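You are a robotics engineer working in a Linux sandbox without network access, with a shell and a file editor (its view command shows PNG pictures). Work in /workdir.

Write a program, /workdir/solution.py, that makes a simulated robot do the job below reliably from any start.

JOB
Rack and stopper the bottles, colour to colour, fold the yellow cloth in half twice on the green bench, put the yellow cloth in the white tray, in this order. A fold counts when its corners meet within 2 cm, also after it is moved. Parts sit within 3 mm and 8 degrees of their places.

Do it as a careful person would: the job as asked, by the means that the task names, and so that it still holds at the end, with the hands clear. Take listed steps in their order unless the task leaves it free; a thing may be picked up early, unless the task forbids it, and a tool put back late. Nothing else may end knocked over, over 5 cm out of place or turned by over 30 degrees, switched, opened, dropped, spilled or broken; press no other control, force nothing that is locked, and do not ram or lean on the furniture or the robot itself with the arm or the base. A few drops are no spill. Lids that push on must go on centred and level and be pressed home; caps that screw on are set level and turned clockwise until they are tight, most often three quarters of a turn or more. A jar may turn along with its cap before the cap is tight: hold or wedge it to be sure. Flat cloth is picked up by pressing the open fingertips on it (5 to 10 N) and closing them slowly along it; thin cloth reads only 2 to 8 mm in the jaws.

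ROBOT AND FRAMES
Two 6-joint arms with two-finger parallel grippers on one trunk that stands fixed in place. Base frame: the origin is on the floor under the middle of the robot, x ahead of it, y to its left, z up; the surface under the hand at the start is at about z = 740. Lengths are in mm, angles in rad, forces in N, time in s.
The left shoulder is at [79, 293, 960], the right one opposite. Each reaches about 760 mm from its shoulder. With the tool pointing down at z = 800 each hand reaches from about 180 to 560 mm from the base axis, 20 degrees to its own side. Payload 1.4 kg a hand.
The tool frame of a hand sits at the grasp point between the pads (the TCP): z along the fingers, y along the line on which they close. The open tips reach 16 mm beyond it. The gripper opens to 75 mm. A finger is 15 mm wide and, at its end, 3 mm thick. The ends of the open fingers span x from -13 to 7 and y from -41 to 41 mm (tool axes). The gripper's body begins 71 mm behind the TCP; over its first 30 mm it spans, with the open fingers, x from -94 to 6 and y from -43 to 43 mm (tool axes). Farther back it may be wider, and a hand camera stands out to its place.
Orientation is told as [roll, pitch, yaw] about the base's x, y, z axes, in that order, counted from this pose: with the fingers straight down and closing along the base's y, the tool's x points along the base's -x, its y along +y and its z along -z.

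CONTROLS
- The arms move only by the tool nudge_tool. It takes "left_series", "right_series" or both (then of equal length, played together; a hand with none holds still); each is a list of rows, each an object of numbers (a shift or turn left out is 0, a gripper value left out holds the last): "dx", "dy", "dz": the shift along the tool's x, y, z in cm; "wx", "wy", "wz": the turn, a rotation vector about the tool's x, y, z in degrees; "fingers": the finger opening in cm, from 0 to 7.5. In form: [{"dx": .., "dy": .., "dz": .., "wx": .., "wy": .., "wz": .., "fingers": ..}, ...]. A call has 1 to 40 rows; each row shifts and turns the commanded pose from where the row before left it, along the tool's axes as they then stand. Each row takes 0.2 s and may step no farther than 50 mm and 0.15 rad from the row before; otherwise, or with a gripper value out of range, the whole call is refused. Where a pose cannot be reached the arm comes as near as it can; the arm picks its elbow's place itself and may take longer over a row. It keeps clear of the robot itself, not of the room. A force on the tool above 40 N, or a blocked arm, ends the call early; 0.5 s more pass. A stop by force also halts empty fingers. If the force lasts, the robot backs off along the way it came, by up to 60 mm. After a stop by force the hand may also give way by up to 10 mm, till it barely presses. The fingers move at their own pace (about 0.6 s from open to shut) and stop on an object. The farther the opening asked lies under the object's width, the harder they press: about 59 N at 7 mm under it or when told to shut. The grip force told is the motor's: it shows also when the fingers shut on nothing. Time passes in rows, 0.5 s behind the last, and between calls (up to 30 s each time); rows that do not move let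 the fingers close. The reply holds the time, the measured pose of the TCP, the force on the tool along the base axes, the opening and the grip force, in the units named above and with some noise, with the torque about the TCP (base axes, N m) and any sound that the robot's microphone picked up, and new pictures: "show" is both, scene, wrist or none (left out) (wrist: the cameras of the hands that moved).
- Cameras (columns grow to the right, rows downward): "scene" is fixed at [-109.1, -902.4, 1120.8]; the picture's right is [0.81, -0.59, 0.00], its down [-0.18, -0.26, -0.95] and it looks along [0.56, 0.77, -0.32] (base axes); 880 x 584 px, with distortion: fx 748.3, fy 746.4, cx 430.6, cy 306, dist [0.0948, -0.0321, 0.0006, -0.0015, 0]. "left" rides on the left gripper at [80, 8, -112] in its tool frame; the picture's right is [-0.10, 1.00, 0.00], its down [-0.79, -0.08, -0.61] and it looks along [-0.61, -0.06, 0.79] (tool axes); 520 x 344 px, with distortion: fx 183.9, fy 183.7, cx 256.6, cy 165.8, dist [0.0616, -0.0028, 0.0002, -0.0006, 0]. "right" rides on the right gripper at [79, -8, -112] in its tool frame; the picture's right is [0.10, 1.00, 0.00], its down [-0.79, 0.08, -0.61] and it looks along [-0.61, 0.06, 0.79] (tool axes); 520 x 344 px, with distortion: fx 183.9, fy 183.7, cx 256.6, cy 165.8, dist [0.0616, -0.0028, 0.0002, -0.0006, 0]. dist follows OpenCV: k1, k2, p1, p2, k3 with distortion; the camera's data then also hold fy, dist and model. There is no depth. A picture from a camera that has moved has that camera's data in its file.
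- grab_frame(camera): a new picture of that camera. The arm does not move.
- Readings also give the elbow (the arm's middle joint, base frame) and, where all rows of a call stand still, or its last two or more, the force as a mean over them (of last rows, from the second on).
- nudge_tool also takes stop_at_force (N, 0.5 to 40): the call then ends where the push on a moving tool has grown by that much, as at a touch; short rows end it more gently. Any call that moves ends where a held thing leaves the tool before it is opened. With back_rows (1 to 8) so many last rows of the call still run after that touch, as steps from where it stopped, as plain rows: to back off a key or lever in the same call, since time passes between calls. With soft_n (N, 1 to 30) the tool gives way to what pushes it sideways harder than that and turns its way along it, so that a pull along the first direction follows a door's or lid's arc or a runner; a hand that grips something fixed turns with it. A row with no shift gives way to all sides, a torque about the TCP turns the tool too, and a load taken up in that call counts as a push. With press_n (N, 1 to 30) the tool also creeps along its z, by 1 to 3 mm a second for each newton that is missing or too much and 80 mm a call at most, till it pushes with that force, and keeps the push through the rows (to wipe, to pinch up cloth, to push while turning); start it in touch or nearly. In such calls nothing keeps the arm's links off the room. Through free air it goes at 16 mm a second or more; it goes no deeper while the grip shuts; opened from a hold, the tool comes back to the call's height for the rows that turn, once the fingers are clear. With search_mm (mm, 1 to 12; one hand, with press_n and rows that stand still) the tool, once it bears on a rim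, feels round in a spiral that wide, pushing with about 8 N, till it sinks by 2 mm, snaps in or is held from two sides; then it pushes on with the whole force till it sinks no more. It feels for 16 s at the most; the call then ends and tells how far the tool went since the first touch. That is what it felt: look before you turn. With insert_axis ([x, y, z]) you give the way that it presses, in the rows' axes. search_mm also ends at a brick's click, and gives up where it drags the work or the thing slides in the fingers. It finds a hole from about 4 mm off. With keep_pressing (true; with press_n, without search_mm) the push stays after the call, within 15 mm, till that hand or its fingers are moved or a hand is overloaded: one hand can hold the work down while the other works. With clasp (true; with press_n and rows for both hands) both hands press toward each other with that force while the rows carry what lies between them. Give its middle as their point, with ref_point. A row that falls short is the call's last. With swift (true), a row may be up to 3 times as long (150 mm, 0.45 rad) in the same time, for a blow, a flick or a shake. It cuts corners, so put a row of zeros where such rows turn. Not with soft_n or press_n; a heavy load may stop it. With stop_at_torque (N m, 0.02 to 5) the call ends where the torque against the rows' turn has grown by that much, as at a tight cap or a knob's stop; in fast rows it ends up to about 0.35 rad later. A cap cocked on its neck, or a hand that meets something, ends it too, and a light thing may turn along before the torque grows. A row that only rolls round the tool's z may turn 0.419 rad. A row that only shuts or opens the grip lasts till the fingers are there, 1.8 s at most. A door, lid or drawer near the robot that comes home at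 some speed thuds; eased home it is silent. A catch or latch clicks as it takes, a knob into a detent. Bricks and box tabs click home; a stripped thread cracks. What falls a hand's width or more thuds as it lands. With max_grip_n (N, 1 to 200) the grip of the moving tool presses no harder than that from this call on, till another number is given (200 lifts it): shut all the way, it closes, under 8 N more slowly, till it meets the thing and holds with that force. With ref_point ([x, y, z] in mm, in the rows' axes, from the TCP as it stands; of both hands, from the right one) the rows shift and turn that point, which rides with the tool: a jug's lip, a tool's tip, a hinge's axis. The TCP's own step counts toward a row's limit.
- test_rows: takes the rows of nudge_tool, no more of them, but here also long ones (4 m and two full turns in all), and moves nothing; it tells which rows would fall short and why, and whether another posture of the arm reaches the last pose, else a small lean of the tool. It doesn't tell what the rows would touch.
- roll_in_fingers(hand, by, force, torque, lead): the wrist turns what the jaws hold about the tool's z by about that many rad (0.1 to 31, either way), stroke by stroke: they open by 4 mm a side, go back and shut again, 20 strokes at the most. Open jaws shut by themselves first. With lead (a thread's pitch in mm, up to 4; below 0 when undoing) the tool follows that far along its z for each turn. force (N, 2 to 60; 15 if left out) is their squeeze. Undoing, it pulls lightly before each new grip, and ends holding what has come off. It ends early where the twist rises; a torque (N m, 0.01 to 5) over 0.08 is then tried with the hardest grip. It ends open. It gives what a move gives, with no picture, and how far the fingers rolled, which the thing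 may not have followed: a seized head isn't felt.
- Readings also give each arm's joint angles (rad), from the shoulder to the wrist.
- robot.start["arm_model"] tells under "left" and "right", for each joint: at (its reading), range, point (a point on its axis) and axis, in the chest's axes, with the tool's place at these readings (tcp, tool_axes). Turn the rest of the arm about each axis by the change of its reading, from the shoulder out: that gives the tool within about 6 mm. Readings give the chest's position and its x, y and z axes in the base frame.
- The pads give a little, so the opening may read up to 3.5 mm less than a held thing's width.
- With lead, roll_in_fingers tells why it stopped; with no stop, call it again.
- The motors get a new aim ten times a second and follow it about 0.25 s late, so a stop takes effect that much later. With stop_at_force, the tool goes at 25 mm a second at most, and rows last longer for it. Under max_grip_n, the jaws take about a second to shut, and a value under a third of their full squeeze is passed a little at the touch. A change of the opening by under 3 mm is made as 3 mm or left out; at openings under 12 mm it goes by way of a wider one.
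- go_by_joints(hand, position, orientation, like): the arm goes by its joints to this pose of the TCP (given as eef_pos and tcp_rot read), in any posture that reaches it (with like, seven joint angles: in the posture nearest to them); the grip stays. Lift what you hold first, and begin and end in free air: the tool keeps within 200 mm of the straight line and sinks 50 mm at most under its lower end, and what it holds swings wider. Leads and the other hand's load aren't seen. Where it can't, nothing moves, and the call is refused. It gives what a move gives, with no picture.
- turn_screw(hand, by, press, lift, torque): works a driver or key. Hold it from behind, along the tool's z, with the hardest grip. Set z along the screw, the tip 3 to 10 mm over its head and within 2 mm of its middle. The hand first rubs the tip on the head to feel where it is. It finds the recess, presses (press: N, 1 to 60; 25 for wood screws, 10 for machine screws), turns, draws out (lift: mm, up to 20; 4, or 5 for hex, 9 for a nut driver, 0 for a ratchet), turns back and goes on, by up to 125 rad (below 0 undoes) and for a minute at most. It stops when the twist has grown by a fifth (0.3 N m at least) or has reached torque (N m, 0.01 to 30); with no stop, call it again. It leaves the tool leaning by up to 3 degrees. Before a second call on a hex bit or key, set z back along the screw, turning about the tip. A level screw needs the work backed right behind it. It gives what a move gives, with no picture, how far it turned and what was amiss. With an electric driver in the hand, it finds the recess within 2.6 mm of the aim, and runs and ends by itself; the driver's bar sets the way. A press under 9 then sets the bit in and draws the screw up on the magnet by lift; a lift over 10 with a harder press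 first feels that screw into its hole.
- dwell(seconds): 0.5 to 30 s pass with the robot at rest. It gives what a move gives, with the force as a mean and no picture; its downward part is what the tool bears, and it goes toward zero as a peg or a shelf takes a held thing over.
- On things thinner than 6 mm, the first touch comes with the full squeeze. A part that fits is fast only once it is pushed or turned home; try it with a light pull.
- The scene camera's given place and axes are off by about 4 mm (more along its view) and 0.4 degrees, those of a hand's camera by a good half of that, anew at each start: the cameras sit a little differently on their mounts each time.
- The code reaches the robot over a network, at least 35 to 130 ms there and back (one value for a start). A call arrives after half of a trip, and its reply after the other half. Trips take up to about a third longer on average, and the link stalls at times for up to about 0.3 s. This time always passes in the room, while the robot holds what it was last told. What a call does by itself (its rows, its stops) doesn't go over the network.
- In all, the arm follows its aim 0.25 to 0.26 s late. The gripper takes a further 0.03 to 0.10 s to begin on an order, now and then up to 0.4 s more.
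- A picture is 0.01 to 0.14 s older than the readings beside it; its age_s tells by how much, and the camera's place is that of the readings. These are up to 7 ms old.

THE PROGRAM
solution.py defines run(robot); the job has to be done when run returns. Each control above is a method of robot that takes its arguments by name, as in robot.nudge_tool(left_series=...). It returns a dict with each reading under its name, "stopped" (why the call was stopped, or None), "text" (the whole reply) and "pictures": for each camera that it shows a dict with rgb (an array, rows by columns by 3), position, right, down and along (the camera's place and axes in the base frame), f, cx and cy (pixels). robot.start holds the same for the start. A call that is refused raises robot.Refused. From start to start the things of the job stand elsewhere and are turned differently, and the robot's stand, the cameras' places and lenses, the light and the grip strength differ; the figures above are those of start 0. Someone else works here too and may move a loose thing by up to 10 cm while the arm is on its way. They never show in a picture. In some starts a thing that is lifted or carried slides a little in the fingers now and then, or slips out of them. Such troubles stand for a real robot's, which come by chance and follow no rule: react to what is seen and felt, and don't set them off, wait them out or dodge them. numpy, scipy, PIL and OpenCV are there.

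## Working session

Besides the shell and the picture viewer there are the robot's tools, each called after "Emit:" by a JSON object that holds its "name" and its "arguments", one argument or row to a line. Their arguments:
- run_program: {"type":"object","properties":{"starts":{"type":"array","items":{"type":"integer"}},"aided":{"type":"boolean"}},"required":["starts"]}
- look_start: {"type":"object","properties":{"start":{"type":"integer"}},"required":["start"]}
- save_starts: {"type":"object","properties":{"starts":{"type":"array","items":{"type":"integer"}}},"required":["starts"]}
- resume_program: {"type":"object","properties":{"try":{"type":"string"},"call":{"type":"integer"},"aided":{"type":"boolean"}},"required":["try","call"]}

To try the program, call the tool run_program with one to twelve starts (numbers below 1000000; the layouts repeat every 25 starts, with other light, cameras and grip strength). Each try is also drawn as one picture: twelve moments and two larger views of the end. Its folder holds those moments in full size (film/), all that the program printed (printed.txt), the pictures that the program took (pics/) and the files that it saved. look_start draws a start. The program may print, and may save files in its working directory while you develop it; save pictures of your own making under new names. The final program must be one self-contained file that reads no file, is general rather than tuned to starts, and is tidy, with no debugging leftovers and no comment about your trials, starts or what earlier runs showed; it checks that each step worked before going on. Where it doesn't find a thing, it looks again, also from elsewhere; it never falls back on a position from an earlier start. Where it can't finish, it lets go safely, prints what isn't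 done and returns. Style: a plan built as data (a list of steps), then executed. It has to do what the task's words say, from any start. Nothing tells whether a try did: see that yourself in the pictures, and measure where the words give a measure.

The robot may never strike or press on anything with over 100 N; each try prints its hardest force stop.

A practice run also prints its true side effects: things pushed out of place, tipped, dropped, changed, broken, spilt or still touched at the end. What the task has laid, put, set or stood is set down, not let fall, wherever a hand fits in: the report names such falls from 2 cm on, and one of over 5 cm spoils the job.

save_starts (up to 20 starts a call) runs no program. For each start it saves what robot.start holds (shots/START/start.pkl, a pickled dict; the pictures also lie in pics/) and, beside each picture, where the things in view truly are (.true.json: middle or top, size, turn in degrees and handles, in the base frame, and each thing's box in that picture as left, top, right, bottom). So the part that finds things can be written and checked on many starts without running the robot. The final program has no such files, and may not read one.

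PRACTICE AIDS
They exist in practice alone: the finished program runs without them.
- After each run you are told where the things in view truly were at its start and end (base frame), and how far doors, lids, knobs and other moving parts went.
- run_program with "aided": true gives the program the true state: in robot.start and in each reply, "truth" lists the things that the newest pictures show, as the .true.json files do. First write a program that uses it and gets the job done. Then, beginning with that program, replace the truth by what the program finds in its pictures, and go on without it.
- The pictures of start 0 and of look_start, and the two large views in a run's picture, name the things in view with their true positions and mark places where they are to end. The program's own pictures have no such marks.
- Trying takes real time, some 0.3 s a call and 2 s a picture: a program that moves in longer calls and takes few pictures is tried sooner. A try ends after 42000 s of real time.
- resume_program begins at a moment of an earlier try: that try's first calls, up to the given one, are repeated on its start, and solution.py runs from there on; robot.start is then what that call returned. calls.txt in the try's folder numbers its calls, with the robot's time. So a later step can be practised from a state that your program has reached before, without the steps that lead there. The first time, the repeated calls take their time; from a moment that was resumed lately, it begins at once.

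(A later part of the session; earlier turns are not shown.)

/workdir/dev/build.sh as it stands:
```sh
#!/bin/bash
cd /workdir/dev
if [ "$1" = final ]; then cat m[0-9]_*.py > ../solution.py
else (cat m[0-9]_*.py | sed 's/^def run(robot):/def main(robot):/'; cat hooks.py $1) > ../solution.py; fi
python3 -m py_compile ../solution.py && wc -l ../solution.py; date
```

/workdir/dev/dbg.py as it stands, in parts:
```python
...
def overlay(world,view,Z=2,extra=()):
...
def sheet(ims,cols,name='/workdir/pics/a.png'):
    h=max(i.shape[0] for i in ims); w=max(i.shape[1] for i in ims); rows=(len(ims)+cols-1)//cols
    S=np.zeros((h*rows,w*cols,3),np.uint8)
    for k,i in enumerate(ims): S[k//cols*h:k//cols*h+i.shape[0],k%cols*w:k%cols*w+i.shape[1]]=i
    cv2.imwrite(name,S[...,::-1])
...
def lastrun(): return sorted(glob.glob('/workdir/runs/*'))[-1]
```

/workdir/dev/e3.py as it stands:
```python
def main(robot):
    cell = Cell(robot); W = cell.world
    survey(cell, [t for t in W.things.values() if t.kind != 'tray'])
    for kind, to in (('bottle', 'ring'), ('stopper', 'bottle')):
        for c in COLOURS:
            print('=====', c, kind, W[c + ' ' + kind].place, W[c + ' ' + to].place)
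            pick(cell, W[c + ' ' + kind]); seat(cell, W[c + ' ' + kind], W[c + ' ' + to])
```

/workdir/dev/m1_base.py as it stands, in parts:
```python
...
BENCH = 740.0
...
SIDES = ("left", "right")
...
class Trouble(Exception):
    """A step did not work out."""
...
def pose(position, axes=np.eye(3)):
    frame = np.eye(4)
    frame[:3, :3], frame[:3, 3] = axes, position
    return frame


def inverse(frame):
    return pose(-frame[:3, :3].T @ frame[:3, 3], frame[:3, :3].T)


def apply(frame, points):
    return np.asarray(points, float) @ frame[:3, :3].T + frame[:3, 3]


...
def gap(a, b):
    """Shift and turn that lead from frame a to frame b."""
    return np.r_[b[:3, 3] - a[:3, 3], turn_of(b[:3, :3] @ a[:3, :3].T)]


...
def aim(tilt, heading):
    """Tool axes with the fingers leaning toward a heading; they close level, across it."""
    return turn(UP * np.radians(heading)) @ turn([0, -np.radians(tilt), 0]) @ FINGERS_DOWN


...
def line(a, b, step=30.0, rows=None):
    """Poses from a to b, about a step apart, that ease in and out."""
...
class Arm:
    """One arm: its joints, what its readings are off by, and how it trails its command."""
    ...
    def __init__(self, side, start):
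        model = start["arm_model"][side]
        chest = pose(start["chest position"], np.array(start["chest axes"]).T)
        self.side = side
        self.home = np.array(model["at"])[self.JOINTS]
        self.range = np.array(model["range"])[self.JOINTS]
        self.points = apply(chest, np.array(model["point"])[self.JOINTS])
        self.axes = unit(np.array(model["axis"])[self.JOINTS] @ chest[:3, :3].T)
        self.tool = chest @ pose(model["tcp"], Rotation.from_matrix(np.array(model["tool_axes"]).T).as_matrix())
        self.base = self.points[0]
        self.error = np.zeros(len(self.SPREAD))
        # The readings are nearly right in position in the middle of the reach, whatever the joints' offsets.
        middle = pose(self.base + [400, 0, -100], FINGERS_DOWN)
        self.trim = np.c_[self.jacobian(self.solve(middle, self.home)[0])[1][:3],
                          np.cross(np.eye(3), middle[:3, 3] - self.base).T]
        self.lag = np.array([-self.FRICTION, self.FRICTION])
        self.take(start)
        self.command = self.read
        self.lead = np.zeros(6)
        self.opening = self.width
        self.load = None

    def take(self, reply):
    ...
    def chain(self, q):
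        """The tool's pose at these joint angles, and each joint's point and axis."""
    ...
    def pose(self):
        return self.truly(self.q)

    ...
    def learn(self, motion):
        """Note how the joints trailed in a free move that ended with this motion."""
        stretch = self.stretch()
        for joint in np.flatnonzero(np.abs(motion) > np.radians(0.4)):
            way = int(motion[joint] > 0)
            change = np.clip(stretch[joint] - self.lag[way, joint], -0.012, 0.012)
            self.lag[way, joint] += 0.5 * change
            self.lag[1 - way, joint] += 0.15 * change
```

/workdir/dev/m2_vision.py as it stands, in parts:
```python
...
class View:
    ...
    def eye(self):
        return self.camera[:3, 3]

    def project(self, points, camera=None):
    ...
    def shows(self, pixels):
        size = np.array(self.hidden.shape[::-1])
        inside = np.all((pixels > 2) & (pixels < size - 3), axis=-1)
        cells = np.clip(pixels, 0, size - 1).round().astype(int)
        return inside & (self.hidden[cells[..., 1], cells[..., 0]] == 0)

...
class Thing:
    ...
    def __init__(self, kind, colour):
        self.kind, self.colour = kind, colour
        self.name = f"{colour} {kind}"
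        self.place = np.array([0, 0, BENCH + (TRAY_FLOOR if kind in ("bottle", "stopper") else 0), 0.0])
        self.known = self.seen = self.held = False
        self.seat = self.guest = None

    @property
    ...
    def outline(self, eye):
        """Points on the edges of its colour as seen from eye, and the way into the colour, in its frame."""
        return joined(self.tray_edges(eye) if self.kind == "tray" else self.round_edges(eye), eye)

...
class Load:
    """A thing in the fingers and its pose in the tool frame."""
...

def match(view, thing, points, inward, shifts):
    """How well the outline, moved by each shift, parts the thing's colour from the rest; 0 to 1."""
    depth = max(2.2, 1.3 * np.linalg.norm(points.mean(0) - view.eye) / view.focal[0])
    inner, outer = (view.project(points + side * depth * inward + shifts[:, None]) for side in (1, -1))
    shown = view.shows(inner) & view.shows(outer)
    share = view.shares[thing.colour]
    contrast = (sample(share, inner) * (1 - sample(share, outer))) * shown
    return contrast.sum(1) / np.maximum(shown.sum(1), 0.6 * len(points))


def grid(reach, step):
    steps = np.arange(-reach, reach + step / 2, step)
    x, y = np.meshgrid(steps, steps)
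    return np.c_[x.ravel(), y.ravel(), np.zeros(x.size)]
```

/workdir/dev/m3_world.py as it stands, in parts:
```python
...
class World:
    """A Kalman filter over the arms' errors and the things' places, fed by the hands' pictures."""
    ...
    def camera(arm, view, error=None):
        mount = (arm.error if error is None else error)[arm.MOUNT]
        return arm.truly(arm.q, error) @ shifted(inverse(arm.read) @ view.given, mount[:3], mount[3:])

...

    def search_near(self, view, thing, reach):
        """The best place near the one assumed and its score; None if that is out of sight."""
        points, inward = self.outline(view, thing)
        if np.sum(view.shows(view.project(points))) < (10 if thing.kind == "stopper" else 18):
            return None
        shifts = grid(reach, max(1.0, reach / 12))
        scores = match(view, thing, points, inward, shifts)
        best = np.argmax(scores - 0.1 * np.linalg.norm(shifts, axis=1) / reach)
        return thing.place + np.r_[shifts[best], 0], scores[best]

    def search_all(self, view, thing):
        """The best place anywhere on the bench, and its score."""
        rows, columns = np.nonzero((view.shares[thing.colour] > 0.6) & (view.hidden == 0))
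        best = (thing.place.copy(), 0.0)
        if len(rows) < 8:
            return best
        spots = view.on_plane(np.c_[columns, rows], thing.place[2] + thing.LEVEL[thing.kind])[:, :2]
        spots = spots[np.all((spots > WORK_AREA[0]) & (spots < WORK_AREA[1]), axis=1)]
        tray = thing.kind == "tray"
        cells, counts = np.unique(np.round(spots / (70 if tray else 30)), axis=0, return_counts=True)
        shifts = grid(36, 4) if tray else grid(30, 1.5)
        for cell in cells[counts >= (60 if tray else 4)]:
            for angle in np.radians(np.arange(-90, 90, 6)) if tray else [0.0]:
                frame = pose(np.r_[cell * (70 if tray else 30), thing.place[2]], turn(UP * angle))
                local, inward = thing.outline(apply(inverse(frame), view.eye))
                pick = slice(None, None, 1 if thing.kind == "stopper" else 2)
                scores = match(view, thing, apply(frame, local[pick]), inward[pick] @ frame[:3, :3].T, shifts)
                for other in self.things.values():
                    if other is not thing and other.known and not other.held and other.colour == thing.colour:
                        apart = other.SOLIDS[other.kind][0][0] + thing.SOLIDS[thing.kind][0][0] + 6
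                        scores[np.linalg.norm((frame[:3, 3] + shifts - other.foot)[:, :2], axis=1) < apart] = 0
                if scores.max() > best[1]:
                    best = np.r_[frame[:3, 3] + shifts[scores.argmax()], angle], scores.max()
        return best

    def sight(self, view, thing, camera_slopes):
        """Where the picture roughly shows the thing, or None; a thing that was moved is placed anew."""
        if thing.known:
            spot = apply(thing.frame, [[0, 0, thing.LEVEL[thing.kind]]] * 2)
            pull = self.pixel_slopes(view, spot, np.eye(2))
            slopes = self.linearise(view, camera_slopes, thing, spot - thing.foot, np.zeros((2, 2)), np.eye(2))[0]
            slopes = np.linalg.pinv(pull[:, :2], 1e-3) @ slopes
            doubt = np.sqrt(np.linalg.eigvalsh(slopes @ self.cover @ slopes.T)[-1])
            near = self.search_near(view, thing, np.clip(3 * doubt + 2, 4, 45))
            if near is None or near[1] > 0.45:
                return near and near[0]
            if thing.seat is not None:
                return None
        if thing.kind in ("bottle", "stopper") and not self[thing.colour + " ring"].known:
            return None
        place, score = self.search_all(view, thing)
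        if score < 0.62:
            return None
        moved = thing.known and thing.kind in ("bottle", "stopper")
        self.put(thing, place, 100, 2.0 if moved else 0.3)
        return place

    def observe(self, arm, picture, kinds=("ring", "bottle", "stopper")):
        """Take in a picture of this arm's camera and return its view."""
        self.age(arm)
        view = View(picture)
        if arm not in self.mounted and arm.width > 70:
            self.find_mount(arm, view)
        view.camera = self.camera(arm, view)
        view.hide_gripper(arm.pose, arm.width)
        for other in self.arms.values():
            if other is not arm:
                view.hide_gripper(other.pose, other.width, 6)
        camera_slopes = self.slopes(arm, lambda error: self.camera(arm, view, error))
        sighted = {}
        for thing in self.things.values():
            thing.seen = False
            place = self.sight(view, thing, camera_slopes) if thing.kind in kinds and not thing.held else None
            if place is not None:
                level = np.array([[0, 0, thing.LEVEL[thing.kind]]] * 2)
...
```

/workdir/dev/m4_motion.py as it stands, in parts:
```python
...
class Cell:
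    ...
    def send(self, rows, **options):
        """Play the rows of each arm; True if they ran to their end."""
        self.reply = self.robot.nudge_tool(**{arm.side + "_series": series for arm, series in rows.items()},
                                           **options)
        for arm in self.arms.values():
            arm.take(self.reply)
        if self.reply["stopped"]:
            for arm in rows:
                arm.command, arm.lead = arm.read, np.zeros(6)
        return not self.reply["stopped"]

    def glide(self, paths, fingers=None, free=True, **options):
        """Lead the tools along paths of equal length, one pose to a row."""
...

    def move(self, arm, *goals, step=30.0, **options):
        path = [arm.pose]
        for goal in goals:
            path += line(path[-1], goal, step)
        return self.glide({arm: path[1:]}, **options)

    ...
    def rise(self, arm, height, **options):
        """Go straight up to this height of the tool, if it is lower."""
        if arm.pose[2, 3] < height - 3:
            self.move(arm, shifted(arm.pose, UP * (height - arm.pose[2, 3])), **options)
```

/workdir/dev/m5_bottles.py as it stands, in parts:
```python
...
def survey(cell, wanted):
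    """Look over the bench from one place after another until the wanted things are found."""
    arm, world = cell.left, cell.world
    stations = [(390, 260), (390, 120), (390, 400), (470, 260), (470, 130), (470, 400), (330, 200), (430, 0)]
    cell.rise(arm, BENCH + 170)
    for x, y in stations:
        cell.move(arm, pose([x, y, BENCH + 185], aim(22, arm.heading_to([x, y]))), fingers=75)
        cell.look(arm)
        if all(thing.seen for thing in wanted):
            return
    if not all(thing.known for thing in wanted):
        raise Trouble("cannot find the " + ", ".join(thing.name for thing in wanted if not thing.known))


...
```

```bash
cd /workdir/dev && cat > t_a.py <<'E'
from dbg import *
L=pickle.load(open('../runs/004_start5/log.pkl','rb'))
for e in L:
    if e[0]=='send' and e[1] in (14,15,16,17):
        print(e[1], e[2]['text'], e[2]['stopped'], list(e[2].keys())); print(e[3]['left'][1][:3,3])
E
python3 t_a.py; sed -n 12,20p ../runs/004_start5/calls.txt | cut -c1-300; grep -v '^$' ../runs/004_start5/printed.txt | tail -5
```

```text
14 time: 28.6
left_eef_pos: [324.6, 188.7, 931.0]
left_tcp_rot: [0.011, -0.468, -0.326]
left_contact_force: [2.3, 0.5, 0.8]
left_mean force: [1.86, -0.08, -0.22]
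left_moment: [-0.03, -0.03, -0.06]
left_grip_width: 75.0
left_finger_force: 0.1
left_joint angles: [0.414, -0.183, 0.0, 2.21, 0.648, 1.62, 0.079]
left_elbow: [33.9, 311.0, 1220.1]
right_eef_pos: [272.4, -9.5, 988.4]
right_tcp_rot: [0.016, -0.004, 0.005]
right_contact_force: [-0.2, 0.7, -0.5]
right_mean force: [-0.05, -0.15, -0.24]
right_moment: [0.01, -0.02, 0.01]
right_grip_width: 75.0
right_finger_force: 0.0
right_joint angles: [0.845, 0.445, 0.0, 1.243, 1.438, 1.564, 0.84]
right_elbow: [149.2, -200.1, 1198.0]
left joints allow a turn about the tool's z of: [2.269, -2.094]
chest position: [-0.1, -0.1, 959.9]
chest axes: [[1.0, 0.0, 0.0], [0.0, 1.0, 0.0], [0.0, 0.0, 1.0]] None ['stopped', 'text', 'time', 'left_eef_pos', 'left_tcp_rot', 'left_contact_force', 'left_mean force', 'left_moment', 'left_grip_width', 'left_finger_force', 'left_joint angles', 'left_elbow', 'right_eef_pos', 'right_tcp_rot', 'right_contact_force', 'right_mean force', 'right_moment', 'right_grip_width', 'right_finger_force', 'right_joint angles', 'right_elbow', "left joints allow a turn about the tool's z of", 'chest position', 'chest axes']
[322.22 190.87 931.35]
15 time: 30.4
left_eef_pos: [362.5, 116.3, 931.3]
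left_tcp_rot: [0.0, -0.482, -0.433]
left_contact_force: [-3.1, 1.9, -0.4]
left_moment: [-0.04, -0.03, -0.06]
left_grip_width: 75.0
left_finger_force: 0.0
left_joint angles: [0.56, 0.063, 0.0, 1.983, 0.616, 1.63, 0.113]
left_elbow: [90.9, 280.1, 1223.0]
left hand out of reach, approached as far as the arm can: row 5 (row 5: the arm would meet the other arm; short by 23.0 mm and 0.052 rad)
right_eef_pos: [272.4, -9.5, 988.4]
right_tcp_rot: [0.016, -0.004, 0.005]
right_contact_force: [-1.2, 0.2, 0.7]
right_moment: [-0.02, -0.01, 0.0]
right_grip_width: 75.0
right_finger_force: 0.1
right_joint angles: [0.845, 0.445, 0.0, 1.243, 1.438, 1.564, 0.84]
right_elbow: [149.2, -200.1, 1198.0]
left joints allow a turn about the tool's z of: [0.0, -1.92]
chest position: [-0.1, -0.1, 959.9]
chest axes: [[1.0, 0.0, 0.0], [0.0, 1.0, 0.0], [0.0, 0.0, 1.0]] None ['stopped', 'text', 'time', 'left_eef_pos', 'left_tcp_rot', 'left_contact_force', 'left_moment', 'left_grip_width', 'left_finger_force', 'left_joint angles', 'left_elbow', 'left hand out of reach, approached as far as the arm can', 'right_eef_pos', 'right_tcp_rot', 'right_contact_force', 'right_moment', 'right_grip_width', 'right_finger_force', 'right_joint angles', 'right_elbow', "left joints allow a turn about the tool's z of", 'chest position', 'chest axes']
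[424.51 -20.2  927.6 ]
16 time: 31.1
left_eef_pos: [362.5, 116.3, 931.4]
left_tcp_rot: [0.0, -0.482, -0.433]
left_contact_force: [-3.5, 3.4, -1.0]
left_mean force: [-2.56, 2.14, -0.98]
left_moment: [-0.06, -0.04, -0.07]
left_grip_width: 75.0
left_finger_force: 0.0
left_joint angles: [0.56, 0.063, 0.0, 1.983, 0.616, 1.63, 0.113]
left_elbow: [90.9, 280.1, 1223.0]
right_eef_pos: [272.4, -9.5, 988.4]
right_tcp_rot: [0.016, -0.004, 0.005]
right_contact_force: [0.3, 0.3, 0.4]
right_mean force: [-0.13, 0.17, -0.22]
right_moment: [-0.03, 0.0, 0.02]
right_grip_width: 75.0
right_finger_force: 0.0
right_joint angles: [0.845, 0.445, 0.0, 1.243, 1.438, 1.564, 0.84]
right_elbow: [149.2, -200.1, 1198.0]
left joints allow a turn about the tool's z of: [0.0, -1.92]
chest position: [-0.1, -0.1, 959.9]
chest axes: [[1.0, 0.0, 0.0], [0.0, 1.0, 0.0], [0.0, 0.0, 1.0]] None ['stopped', 'text', 'time', 'left_eef_pos', 'left_tcp_rot', 'left_contact_force', 'left_mean force', 'left_moment', 'left_grip_width', 'left_finger_force', 'left_joint angles', 'left_elbow', 'right_eef_pos', 'right_tcp_rot', 'right_contact_force', 'right_mean force', 'right_moment', 'right_grip_width', 'right_finger_force', 'right_joint angles', 'right_elbow', "left joints allow a turn about the tool's z of", 'chest position', 'chest axes']
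[424.51 -20.2  927.6 ]
17 time: 36.0
left_eef_pos: [468.2, 434.2, 886.3]
left_tcp_rot: [-0.088, -0.433, 1.047]
left_contact_force: [0.3, 1.1, -0.9]
left_moment: [-0.05, -0.02, -0.06]
left_grip_width: 66.0
left_finger_force: 0.1
left_joint angles: [-0.295, 0.431, 0.0, 1.686, 0.642, 1.794, 0.689]
left_elbow: [185.1, 338.0, 1200.0]
right_eef_pos: [272.4, -9.5, 988.4]
right_tcp_rot: [0.016, -0.004, 0.005]
right_contact_force: [0.4, 0.1, -0.2]
right_moment: [0.01, 0.01, 0.0]
right_grip_width: 75.0
right_finger_force: 0.1
right_joint angles: [0.845, 0.447, 0.0, 1.243, 1.438, 1.564, 0.84]
right_elbow: [149.2, -200.1, 1198.0]
left joints allow a turn about the tool's z of: [2.793, -1.396]
chest position: [-0.1, -0.1, 959.9]
chest axes: [[1.0, 0.0, 0.0], [0.0, 1.0, 0.0], [0.0, 0.0, 1.0]] None ['stopped', 'text', 'time', 'left_eef_pos', 'left_tcp_rot', 'left_contact_force', 'left_moment', 'left_grip_width', 'left_finger_force', 'left_joint angles', 'left_elbow', 'right_eef_pos', 'right_tcp_rot', 'right_contact_force', 'right_moment', 'right_grip_width', 'right_finger_force', 'right_joint angles', 'right_elbow', "left joints allow a turn about the tool's z of", 'chest position', 'chest axes']
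[601.33 268.53 879.9 ]
12 24.7 s nudge_tool
13 27.9 s nudge_tool
14 28.6 s nudge_tool
15 30.4 s nudge_tool
16 31.1 s nudge_tool
17 36.0 s nudge_tool
18 36.8 s nudge_tool
19 40.6 s nudge_tool
20 41.3 s nudge_tool
    ~~~~^^^^^^^^^^^^^^^^^^^^^^^^^
  File "solution.py", line 927, in pick
    raise Trouble(f"the fingers read {arm.width:.0f} mm on the {thing.name}")
<run_path>.Trouble: the fingers read 7 mm on the red bottle
real time 95
```

View /workdir/runs/004_start5/film.png

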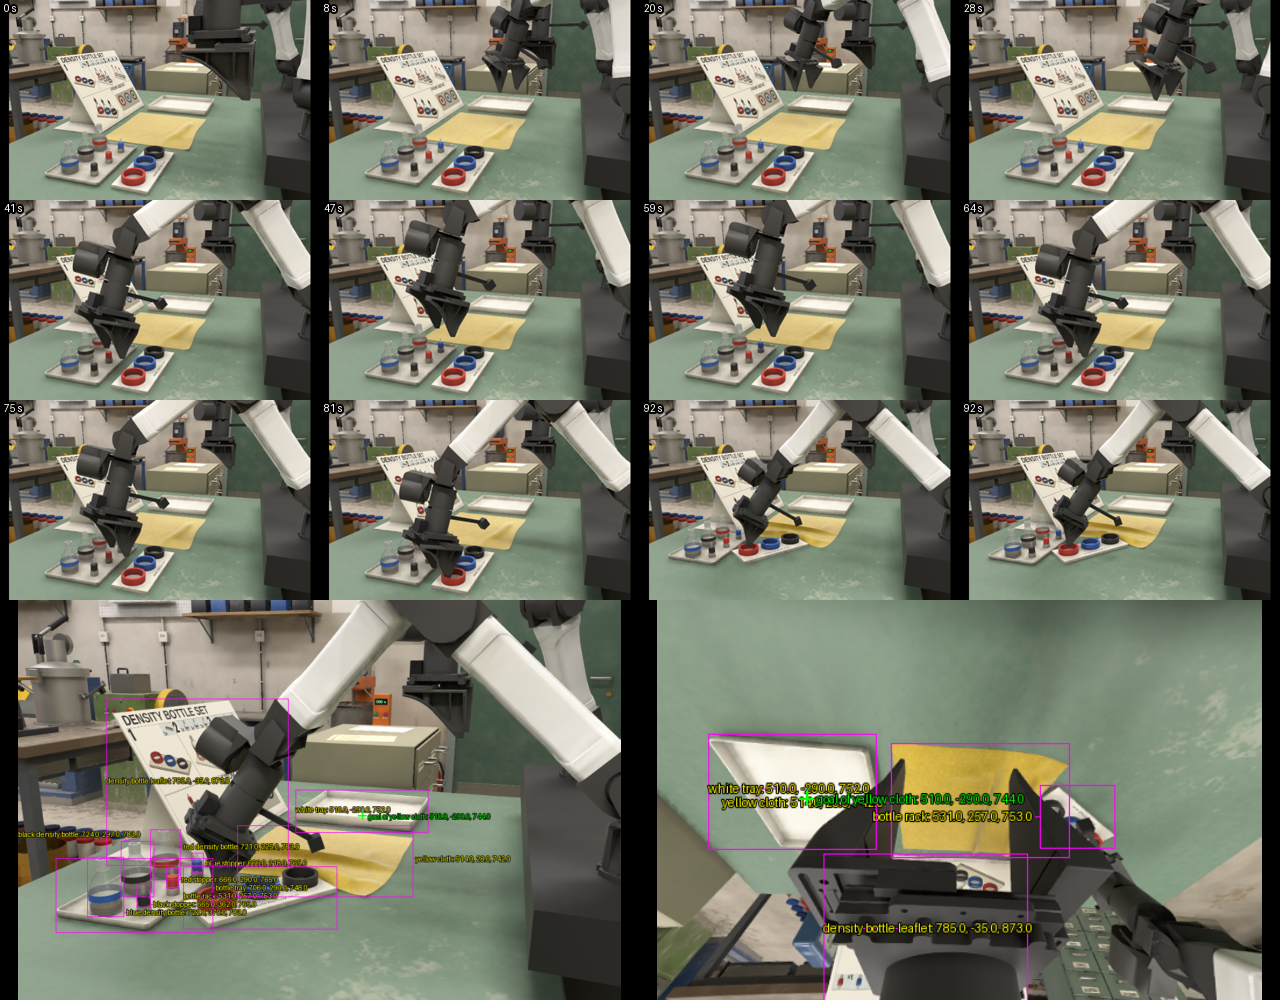

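```bash
cd /workdir/dev && cat > t_a.py <<'E'
from dbg import *
L=pickle.load(open('../runs/004_start5/log.pkl','rb'))
S={e[1]:e for e in L if e[0]=='send'}
a=Arm('left',L[0][2])
def rd(n): a.take(S[n][2]); return a.read
C=lambda n:S[n][3]['left'][1]
for n in (17,19,21,22,24,26):
    c=rd(n)@inverse(C(n))@C(15); g=gap(rd(15),c); print(n,g[:3],np.degrees(g[3:]))
for n in (1,3,5,7,9,11,13):
    g=gap(rd(n),C(n)); print(n,'cmd-read',g[:3],np.degrees(g[3:]))
E
python3 t_a.py
cat >> dbg.py <<'E'
def restore(L,e):
    """world as it was before look entry e"""
    arms={s:Arm(s,L[0][2]) for s in SIDES}; W=World(arms); p=e[4]
    W.state[:]=p['state']; W.cover=p['cover'].copy(); W.mounted={arms[s] for s in p['mounted']}; W.last={arms[s]:v for s,v in p['last'].items()}
    for n,d in p['things'].items():
        for k,v in d.items(): setattr(W[n],k,W[v] if k in('seat','guest') and v else v)
    for s,d in p['arms'].items():
        a=arms[s]; a.q,a.read,a.width=d['q'],d['read'],d['width']
        if d['load']: a.load=Load(W[d['load'][0]],d['load'][1].copy()); a.load.cover=d['load'][2].copy()
    return W
def show(run,calls,cols=2,Z=1.25,crop=None):
    L=pickle.load(open(run+'/log.pkl','rb')); ims=[]
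    for e in L:
        if e[0]=='look' and e[1] in calls:
            W=restore(L,e); v=W.observe(W.arms[e[2]],e[3],*e[5]); I=overlay(W,v,Z)
            if crop: I=np.ascontiguousarray(I[int(crop[1]*Z):int(crop[3]*Z),int(crop[0]*Z):int(crop[2]*Z)])
            cv2.putText(I,str(e[1]),(4,18),0,.6,(255,255,0),2); ims.append(I)
    sheet(ims,cols)
E
cat > sh.py <<'E'
from dbg import *
import argparse
p=argparse.ArgumentParser(); p.add_argument('calls',type=int,nargs='+'); p.add_argument('-r'); p.add_argument('-z',type=float,default=1.25); p.add_argument('-c',type=int,default=2); p.add_argument('-k',type=int,nargs=4)
a=p.parse_args(); show(glob.glob('/workdir/runs/%s*'%a.r)[0] if a.r else lastrun(),a.calls,a.c,a.z,a.k)
E
python3 sh.py 2 4 6 8
```

```text
17 [-4.77 -2.48  0.34] [ 0.32 -0.97 -0.59]
19 [-0.1   0.68  2.53] [ 0.25 -0.77  0.39]
21 [ 4.71 -1.56 -1.47] [-0.15  0.71  0.52]
22 [-0.17 -1.63  0.98] [ 0.22 -0.88  0.38]
24 [-0.1   0.59  2.04] [ 0.23 -0.62  0.31]
26 [ 6.96  2.07 -5.93] [0.62 0.09 0.58]
1 cmd-read [ 5.69 -0.99  1.13] [ 0.11 -0.68  0.1 ]
3 cmd-read [ 5.55 -2.82  0.67] [ 0.18 -0.77 -0.32]
5 cmd-read [1.78 2.57 0.95] [-0.17  0.13  0.31]
7 cmd-read [ 0.   -3.26 -1.02] [-0.    0.87 -0.66]
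9 cmd-read [-0.69 -1.91 -1.63] [ 0.09  0.48 -0.54]
11 cmd-read [ 2.62  1.94 -1.23] [-0.45  0.34 -0.06]
13 cmd-read [-2.48  1.97  0.35] [ 0.14 -0.02  0.  ]
```

View /workdir/pics/a.png

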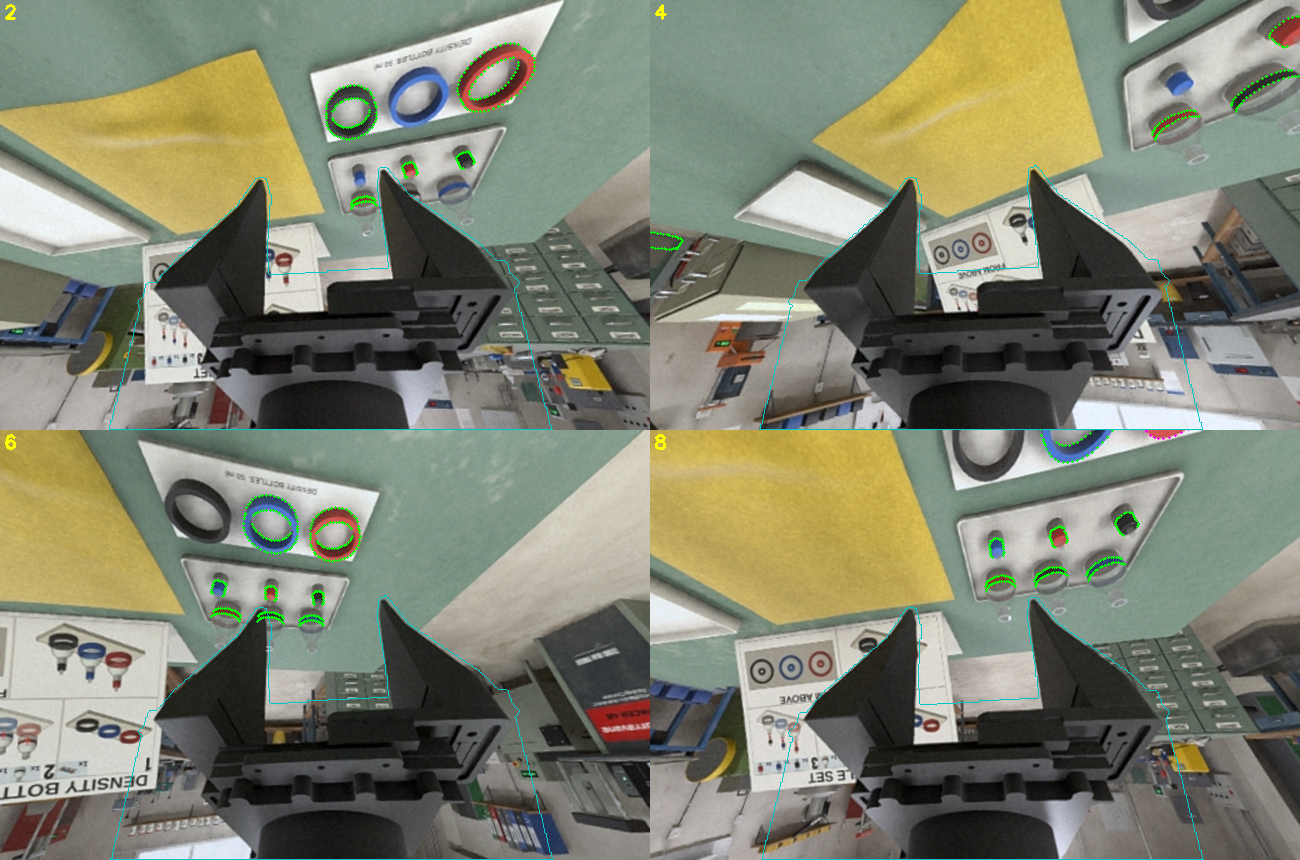

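```bash
cd /workdir/dev && python3 - <<'E'
import re
def sub(f,a,b,n=1):
    s=open(f).read(); assert s.count(a)>=1,(f,a); open(f,'w').write(s.replace(a,b) if n==0 else s.replace(a,b,n))
# vision
sub('m2_vision.py','def match(view, thing, points, inward, shifts):','def match(view, thing, points, inward, shifts, least=0.6):')
sub('m2_vision.py','0.6 * len(points))','least * len(points))')
sub('m2_vision.py','self.seat = self.guest = None','self.seat = self.guest = None\n        self.sightings = 0')
s=open('m3_world.py').read()
a=s.index('    def search_near'); b=s.index('    def search_all')
s=s[:a]+'''    def search_near(self, view, thing, reach):
        """The best place near the one assumed, its score, and what share of the outline is in sight."""
        points, inward = self.outline(view, thing)
        shown = np.sum(view.shows(view.project(points)))
        if shown < (10 if thing.kind == "stopper" else 18):
            return thing.place, 0.0, 0.0
        shifts = grid(reach, max(1.0, reach / 12))
        scores = match(view, thing, points, inward, shifts, 0.8 * shown / len(points))
        best = np.argmax(scores - 0.1 * np.linalg.norm(shifts, axis=1) / reach)
        whole = len(thing.outline(apply(inverse(thing.frame), view.eye))[0])
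        return thing.place + np.r_[shifts[best], 0], scores[best], shown / whole

'''+s[b:]
s=s.replace('''        tray = thing.kind == "tray"
''','''        tray = thing.kind == "tray"
        spots = spots[np.linalg.norm(spots - view.eye[:2], axis=1) < 450]
        if thing.known:
            spots = spots[np.linalg.norm(spots - thing.place[:2], axis=1) < (330 if tray else 160)]
''')
s=s.replace('''            near = self.search_near(view, thing, np.clip(3 * doubt + 2, 4, 45))
            if near is None or near[1] > 0.45:
                return near and near[0]
            if thing.seat is not None:
                return None
''','''            place, score, in_sight = self.search_near(view, thing, np.clip(3 * doubt + 2, 4, 45))
            if score > 0.45:
                return place
            if in_sight < 0.6 or thing.seat is not None:
                return None
''')
s=s.replace('''        moved = thing.known and thing.kind in ("bottle", "stopper")
''','''        moved = thing.known and thing.kind in ("bottle", "stopper")
        thing.sightings = 0
''')
s=s.replace('''        view.camera = self.camera(arm, view)
        if arm.load:''','''        view.camera = self.camera(arm, view)
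        for thing in sighted:
            thing.sightings += thing.seen
        if arm.load:''')
open('m3_world.py','w').write(s)
# motion
sub('m1_base.py','''        self.opening = self.width
''','''        self.adrift = False
''')
sub('m1_base.py','''        stretch = self.stretch()
        for joint in''','''        if self.adrift:
            self.command, self.adrift = self.chain(self.q + self.lead)[0], False
        stretch = self.stretch()
        for joint in''')
sub('m4_motion.py','''        if self.reply["stopped"]:
            for arm in rows:
                arm.command, arm.lead = arm.read, np.zeros(6)
        return not self.reply["stopped"]
''','''        short = "out of reach" in self.reply["text"]
        astray = any(np.linalg.norm(gap(arm.read, arm.command)[:3]) > 60 for arm in rows)
        if self.reply["stopped"] or short or astray:
            for arm in rows:
                arm.command, arm.lead, arm.adrift = arm.read, np.zeros(6), True
        if short or (astray and not self.reply["stopped"]):
            raise Trouble("an arm did not get where it was sent")
        return not self.reply["stopped"]
''')
sub('m4_motion.py','''    def move(self, arm, *goals''','''    def move_both(self, goals, step=30.0, **options):
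        rows = max(len(line(arm.pose, goal, step)) for arm, goal in goals.items())
        return self.glide({arm: line(arm.pose, goal, rows=rows) for arm, goal in goals.items()}, **options)

    def park(self, *arms):
        """Lift these hands and take them to their own sides, out of the way."""
        for arm in arms:
            self.rise(arm, BENCH + 170)
        self.move_both({arm: pose([arm.base[0] + 250, 1.05 * arm.base[1], BENCH + 200], aim(15, 0)) for arm in arms},
                       step=40, fingers=75)

    def move(self, arm, *goals''')
sub('m5_bottles.py','if all(thing.seen for thing in wanted):','if all(thing.sightings >= 2 for thing in wanted):')
sub('m5_bottles.py','''    cell.rise(arm, BENCH + 170)
    for x, y''','''    cell.rise(arm, BENCH + 170)
    for thing in wanted:
        thing.sightings = 0
    for x, y''')
sub('m5_bottles.py','(390, 260), (390, 120), (390, 400), (470, 260), (470, 130), (470, 400), (330, 200), (430, 0)]','(400, 260), (460, 200), (460, 340), (390, 400), (390, 120), (470, 130), (330, 200), (430, 30)]')
sub('e3.py','    survey(','    cell.park(cell.left, cell.right)\n    survey(')
E
./build.sh e3.py
```

```text
1083 ../solution.py
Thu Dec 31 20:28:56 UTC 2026
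```

Emit:
{"name": "run_program", "arguments": {
  "starts": [5]
}}

```text
start 5: the program ran to its end; ended at 396 s after 318 calls; force stops 0; side effects: none; picture: runs/005_start5/film.png
truly, at the start (base frame, mm): bottle rack middle [440.0, 360.0, 753.0], turned -90.0 degrees; red density bottle middle [620.0, 288.0, 783.0], turned -90.0 degrees; red stopper middle [550.0, 360.0, 765.0], turned -90.0 degrees; blue density bottle middle [620.0, 432.0, 783.0], turned -90.0 degrees; blue stopper middle [550.0, 288.0, 765.0], turned -90.0 degrees; black density bottle middle [620.0, 360.0, 783.0], turned -90.0 degrees; black stopper middle [550.0, 432.0, 765.0], turned -90.0 degrees; yellow cloth middle [514.0, 40.0, 741.0], its own corners [[367.0, -126.0, 741.0], [664.0, -129.0, 742.0], [662.0, 210.0, 741.0], [364.0, 206.0, 746.0]], 100% lying open; green bench top [520.0, 40.0, 740.0], turned -90.0 degrees; cloth tray top [510.0, -290.0, 744.0], turned -90.0 degrees; white tray middle [510.0, -290.0, 752.0], turned -90.0 degrees
truly, at the end (base frame, mm): bottle rack middle [440.0, 360.0, 753.0], turned -90.0 degrees; red density bottle middle [446.0, 432.0, 789.0], turned -116.0 degrees; red stopper middle [446.0, 433.0, 842.0], turned -78.0 degrees; blue density bottle middle [445.0, 361.0, 789.0], turned -126.0 degrees; blue stopper middle [444.0, 361.0, 841.0], turned -79.0 degrees; black density bottle middle [445.0, 288.0, 789.0], turned -98.0 degrees; black stopper middle [445.0, 288.0, 841.0], turned -139.0 degrees; yellow cloth middle [514.0, 40.0, 741.0], its own corners [[367.0, -126.0, 741.0], [664.0, -129.0, 742.0], [662.0, 210.0, 741.0], [364.0, 206.0, 746.0]], 100% lying open; green bench top [520.0, 40.0, 740.0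], turned -90.0 degrees; cloth tray top [510.0, -290.0, 744.0], turned -90.0 degrees; bottle tray middle [587.0, 360.0, 748.0], turned -90.0 degrees; white tray middle [510.0, -290.0, 752.0], turned -90.0 degrees
```

```bash
cd /workdir && grep -v '^$' runs/005_start5/printed.txt | cut -c1-170 | awk '/===== red bottle/,/===== blue bottle/' | head -90; echo ...; grep -v '^$' runs/005_start5/printed.txt | tail -2
```

```text
===== red bottle [622.8 287.8 744.    0. ] [447.  432.2 740.1   0. ]
#8 16s move<pick:938 L[600.1 267.8 877.8] t20 w66.0 F[-10.   1.  -3.] 
#9 17s look<pick:939 L[601.3 267.7 879.3] t20 w66.0 F[-9.  1. -3.] 
   seen XX.XXXXXX. corr [-3.6  1.1 -2.5] [-0.1  0.   0.3] 
#10 18s move<pick:944 L[620.4 286.4 833.2] t20 w66.0 F[-12.   0.  -2.] 
#11 19s look<pick:945 L[622.  286.5 835.7] t20 w66.0 F[-2. -0. -0.] 
   seen ...XXXXXX. corr [-3.7 -1.  -1.9] [0.1 0.2 0.2] 
#12 22s move<pick:950 L[620.4 287.  780. ] t20 w66.0 F[ 1. -0.  1.] 
#13 22s look<pick:951 L[620.3 287.  780. ] t20 w66.0 F[ 1. -1.  1.] 
   seen ...X..XXX. corr [ 1.4 -0.2  1.6] [-0.  -0.1 -0.3] 
#14 25s grip<pick:953 L[621.  287.  778.8] t20 w43.9 F[-5. -0.  1.] 
#15 26s look<pick:959 L[621.  287.  778.8] t20 w43.9 F[-4.  0.  1.] foot[623.7 289.7 744.1] 
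   seen ....XXXXX. corr [-0.  -0.1 -0.2] [-0.  -0.  -0.1] load True [ 7.9 -0.3 33.9] ax [ 0. -0.]
#16 28s move<seat:1003 L[622.9 286.9 802.7] t20 w43.9 F[-2.  0. -1.] foot[626.  289.6 768.1] 
#17 29s move<seat:1004 L[617.1 285.1 826.6] t19 w43.9 F[-2.  0.  0.] foot[619.3 287.9 792. ] 
#18 33s move<seat:1006 L[442.8 430.5 830. ] t18 w43.9 F[ 4.  1. -1.] foot[445.7 431.7 795.4] 
#19 34s look<line_up:985<seat:1008 L[442.8 430.5 829.9] t18 w43.9 F[ 4.  2. -1.] foot[445.7 431.7 795.3] 
   seen XXX.XXXX.. corr [ 0.1 -1.9  0.3] [ 0.2 -0.1  0.1] load True [ 8.2 -0.3 34. ] ax [ 1.  -0.1]
#20 35s move<line_up:993<seat:1008 L[442.6 431.8 830.4] t19 w43.9 F[ 3.  0. -2.] foot[445.6 433.  795.7] 
#21 36s settle<line_up:994<seat:1008 L[449.7 431.8 836.7] t20 w43.9 F[ 0.  0. -2.] foot[453.6 433.2 802. ] 
#22 37s settle<line_up:994<seat:1008 L[445.6 433.  833.6] t20 w43.9 F[0. 1. 0.] foot[449.  434.4 798.8] 
#23 38s look<line_up:985<seat:1008 L[445.1 433.  833.3] t20 w43.9 F[0. 0. 1.] foot[448.4 434.4 798.5] 
   seen XXX..XXX.. corr [ 0.6 -0.6  1.6] [-0.1 -0.1  0.2] load True [ 8.3 -0.3 34. ] ax [-0.1 -0.1]
#24 39s look<line_up:985<seat:1010 L[445.7 432.6 834.8] t20 w43.9 F[-0.  0.  1.] foot[449.  433.9 800. ] 
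   seen XXX..XXX.. corr [-0.1 -0.   0. ] [ 0. -0.  0.] load True [ 8.4 -0.3 33.9] ax [-0.  -0.1]
#25 41s move<line_up:993<seat:1010 L[444.2 432.4 804.9] t19 w43.9 F[0. 0. 1.] foot[447.3 433.6 770.1] 
#26 42s settle<line_up:994<seat:1010 L[445.3 430.1 806. ] t19 w43.9 F[ 2.  1. -2.] foot[448.4 431.2 771.3] 
#27 43s settle<line_up:994<seat:1010 L[443.7 432.1 804.7] t20 w43.9 F[ 2.  1. -2.] foot[446.9 433.5 769.9] 
#28 44s settle<line_up:994<seat:1010 L[446.3 430.4 806.9] t20 w43.9 F[-2. -1. -2.] foot[449.6 431.4 772.2] 
#29 45s settle<line_up:994<seat:1010 L[444.8 432.5 806.9] t20 w43.9 F[ 3.  1. -1.] foot[448.  433.7 772.2] 
#30 46s settle<line_up:994<seat:1010 L[442.9 430.2 803.9] t19 w43.9 F[-2. -1.  1.] foot[445.9 431.3 769.1] 
#31 47s settle<line_up:994<seat:1010 L[445.3 432.5 807. ] t20 w43.9 F[-0. -0. -2.] foot[448.7 433.7 772.2] 
#32 47s look<line_up:985<seat:1010 L[445.4 432.5 807.1] t20 w43.9 F[ 0. -1. -3.] foot[448.8 433.7 772.3] 
   seen XXX...XX.. corr [ 0.9  0.1 -1. ] [ 0.   0.2 -0. ] load True [ 8.3 -0.2 33.9] ax [-0.1 -0.1]
#33 48s settle<line_up:994<seat:1010 L[447.1 430.6 805.9] t20 w43.9 F[ 0.  2. -2.] foot[450.5 431.9 771.2] 
#34 50s settle<line_up:994<seat:1010 L[445.5 432.2 806.1] t19 w43.9 F[-2. -1. -2.] foot[448.7 433.4 771.4] 
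#35 50s settle<line_up:994<seat:1010 L[447.9 431.3 805.7] t20 w43.9 F[-6. -0.  0.] foot[451.3 432.7 771. ] 
#36 51s settle<line_up:994<seat:1010 L[446.1 431.9 805.9] t20 w43.9 F[ 2.  1. -1.] foot[449.4 433.3 771.2] 
#37 52s look<line_up:985<seat:1010 L[446.  431.9 805.9] t19 w43.9 F[ 2.  2. -1.] foot[449.2 433.3 771.2] 
   seen XXX...XX.. corr [0.  0.7 0.2] [-0.  -0.   0.1] load True [ 8.2 -0.2 33.8] ax [ 0.1 -0.1]
#38 53s settle<line_up:994<seat:1010 L[445.5 430.1 805.1] t20 w43.9 F[ 3.  2. -1.] foot[448.9 431.3 770.5] 
#39 54s settle<line_up:994<seat:1010 L[446.8 433.2 806. ] t20 w43.9 F[-1.  0. -2.] foot[450.4 434.5 771.5] 
#40 55s settle<line_up:994<seat:1010 L[445.3 431.3 805. ] t20 w43.9 F[-1. -0. -2.] foot[448.6 432.7 770.5] 
#41 56s settle<line_up:994<seat:1010 L[448.4 431.8 808.1] t20 w43.9 F[ 1.  0. -2.] foot[451.9 433.1 773.5] 
#42 57s settle<line_up:994<seat:1010 L[444.8 431.6 805.7] t19 w43.9 F[-1. -0.  2.] foot[448.  432.8 771.1] 
#43 58s settle<line_up:994<seat:1010 L[450.4 431.5 807.7] t20 w43.9 F[-4. -1.  1.] foot[454.1 432.9 773.1] 
#44 59s look<line_up:985<seat:1010 L[450.4 431.5 807.8] t20 w43.9 F[-3. -1.  0.] foot[454.1 432.9 773.2] 
   seen XXX...XX.. corr [-0.1  1.5  0.7] [-0.  -0.   0.1] load True [ 8.2 -0.3 33.8] ax [-0.5 -0.1]
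#45 60s move<line_up:993<seat:1010 L[446.3 431.4 803.9] t20 w43.9 F[ 2.  2. -1.] foot[449.9 432.6 769.3] 
#46 61s settle<line_up:994<seat:1010 L[448.5 431.1 807. ] t20 w43.9 F[ 0. -1. -2.] foot[452.  432.3 772.5] 
#47 62s settle<line_up:994<seat:1010 L[446.4 432.6 806.2] t20 w43.9 F[ 6.  2. -1.] foot[449.8 433.8 771.6] 
#48 63s settle<line_up:994<seat:1010 L[444.8 430.2 805.6] t19 w43.9 F[ 2.  0. -2.] foot[447.9 431.3 771. ] 
#49 64s settle<line_up:994<seat:1010 L[450.1 434.1 807.4] t20 w43.9 F[-5. -3. -0.] foot[453.8 435.6 772.8] 
#50 65s settle<line_up:994<seat:1010 L[444.6 429.6 804.8] t19 w43.9 F[-2. -1. -2.] foot[447.7 430.6 770.2] 
#51 66s settle<line_up:994<seat:1010 L[450.1 434.4 807.6] t20 w43.9 F[-2. -2. -0.] foot[453.8 435.8 773.1] 
#52 68s move<seat:1011 L[453.1 435.8 800.2] t21 w43.9 F[-0.  0.  8.] foot[457.3 437.4 765.7] 
#53 69s look<seat:1014 L[453.1 435.9 800.2] t21 w43.9 F[0. 0. 7.] foot[457.3 437.5 765.7] 
   seen XXX...XX.. corr [-0.5 -2.5  1.4] [-0.1 -0.1 -0.2] load True [ 8.1 -0.2 33.7] ax [-1.5 -0.5]
#54 70s move<seat:1015 L[456.  435.3 811. ] t21 w43.9 F[ 0. -1. -2.] foot[460.5 437.  776.7] 
#55 71s look<line_up:985<seat:1010 L[456.1 435.3 811. ] t21 w43.9 F[ 0. -1. -2.] foot[460.6 437.  776.7] 
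   seen XXX..XXX.. corr [-1.7  0.  -2.1] [0.1 0.1 0.2] load True [ 8.2 -0.2 33.7] ax [-1.8 -0.9]
#56 72s move<line_up:993<seat:1010 L[444.4 431.8 807. ] t20 w43.9 F[ 2.  0. -0.] foot[447.7 433.1 772.5] 
#57 73s settle<line_up:994<seat:1010 L[444.6 431.7 805.2] t20 w43.9 F[-1. -0.  0.] foot[448.  432.9 770.7] 
#58 74s settle<line_up:994<seat:1010 L[444.5 432.3 806.1] t20 w43.9 F[ 1. -0. -2.] foot[447.9 433.7 771.6] 
#59 75s settle<line_up:994<seat:1010 L[444.7 430.8 806.5] t20 w43.9 F[ 2.  1. -1.] foot[448.1 432.1 771.9] 
#60 76s settle<line_up:994<seat:1010 L[442.3 431.7 805.1] t19 w43.9 F[-1. -1.  0.] foot[445.5 432.9 770.5] 
#61 77s settle<line_up:994<seat:1010 L[447.6 432.3 806.7] t20 w43.9 F[-3. -2. -0.] foot[451.2 433.7 772.2] 
#62 78s settle<line_up:994<seat:1010 L[444.8 433.4 806.5] t20 w43.9 F[ 7.  1. -2.] foot[448.1 434.9 771.9] 
#63 79s look<line_up:985<seat:1010 L[443.9 432.9 805.6] t20 w43.9 F[ 4.  1. -1.] foot[447.2 434.3 771.1] 
   seen XXX...XX.. corr [ 0.1  0.3 -0.1] [ 0. -0. -0.] load True [ 8.2  0.  33.7] ax [ 0.  -0.2]
#64 80s settle<line_up:994<seat:1010 L[444.3 430.1 805.4] t19 w43.9 F[ 2.  0. -2.] foot[447.5 431.4 770.9] 
#65 81s settle<line_up:994<seat:1010 L[443.4 432.5 805.5] t19 w43.9 F[ 2.  1. -2.] foot[446.6 434.  771. ] 
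#66 82s settle<line_up:994<seat:1010 L[444.4 430.5 806.8] t20 w43.9 F[ 4.  2. -2.] foot[447.7 431.7 772.2] 
#67 83s settle<line_up:994<seat:1010 L[443.  432.  803.5] t20 w43.9 F[ 0.  1. -0.] foot[446.3 433.5 769. ] 
#68 84s settle<line_up:994<seat:1010 L[444.5 430.7 806. ] t20 w43.9 F[-1.  0. -2.] foot[447.8 432.1 771.5] 
#69 85s settle<line_up:994<seat:1010 L[444.1 432.2 806.2] t20 w43.9 F[ 2.  1. -2.] foot[447.3 433.6 771.7] 
#70 86s look<line_up:985<seat:1010 L[444.1 432.3 806.2] t20 w43.9 F[ 2.  1. -2.] foot[447.4 433.6 771.7] 
   seen XXX...XX.. corr [-0.3  0.4 -0.1] [0.1 0.  0. ] load True [ 8.3 -0.2 33.7] ax [-0.2 -0.1]
#71 87s settle<line_up:994<seat:1010 L[444.4 431.  806. ] t20 w43.9 F[ 2.  0. -2.] foot[447.7 432.3 771.4] 
#72 88s settle<line_up:994<seat:1010 L[442.9 432.3 806.5] t19 w43.9 F[ 3.  0. -1.] foot[446.1 433.5 771.9] 
#73 89s settle<line_up:994<seat:1010 L[446.7 432.1 806.8] t20 w43.9 F[-2. -0. -0.] foot[450.2 433.4 772.3] 
#74 90s settle<line_up:994<seat:1010 L[443.6 433.3 806.5] t20 w43.9 F[ 3.  1. -1.] foot[446.8 434.6 771.9] 
#75 91s settle<line_up:994<seat:1010 L[443.5 430.5 805.1] t19 w43.9 F[ 0. -1.  1.] foot[446.7 431.8 770.5] 
#76 92s settle<line_up:994<seat:1010 L[444.2 432.1 805.5] t19 w43.9 F[-2. -2.  0.] foot[447.3 433.2 770.9] 
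#77 93s look<line_up:985<seat:1010 L[444.2 432.2 805.6] t19 w43.9 F[-3. -1. -0.] foot[447.3 433.3 771. ] 
   seen XXX...XX.. corr [-0.   0.1  1. ] [-0.  -0.1  0. ] load True [ 8.2 -0.3 33.7] ax [-0.1  0.1]
#78 94s settle<line_up:994<seat:1010 L[444.2 431.  806.1] t19 w43.9 F[ 0. -1.  1.] foot[447.5 432.1 771.6] 
#79 95s settle<line_up:994<seat:1010 L[442.8 432.1 805.5] t19 w43.9 F[-1. -1.  1.] foot[446.  433.2 771. ] 
#80 96s settle<line_up:994<seat:1010 L[443.7 430.2 805.6] t19 w43.9 F[-1.  0.  0.] foot[446.9 431.2 771.1] 
#81 97s settle<line_up:994<seat:1010 L[443.1 432.7 805.7] t19 w43.9 F[-2. -1.  0.] foot[446.3 433.9 771.2] 
...
#318 396s move<rise:865<seat:1026 L[430.8 288.5 890.2] t4 w32.8 F[-0.  0. -2.] 
real time 417
```

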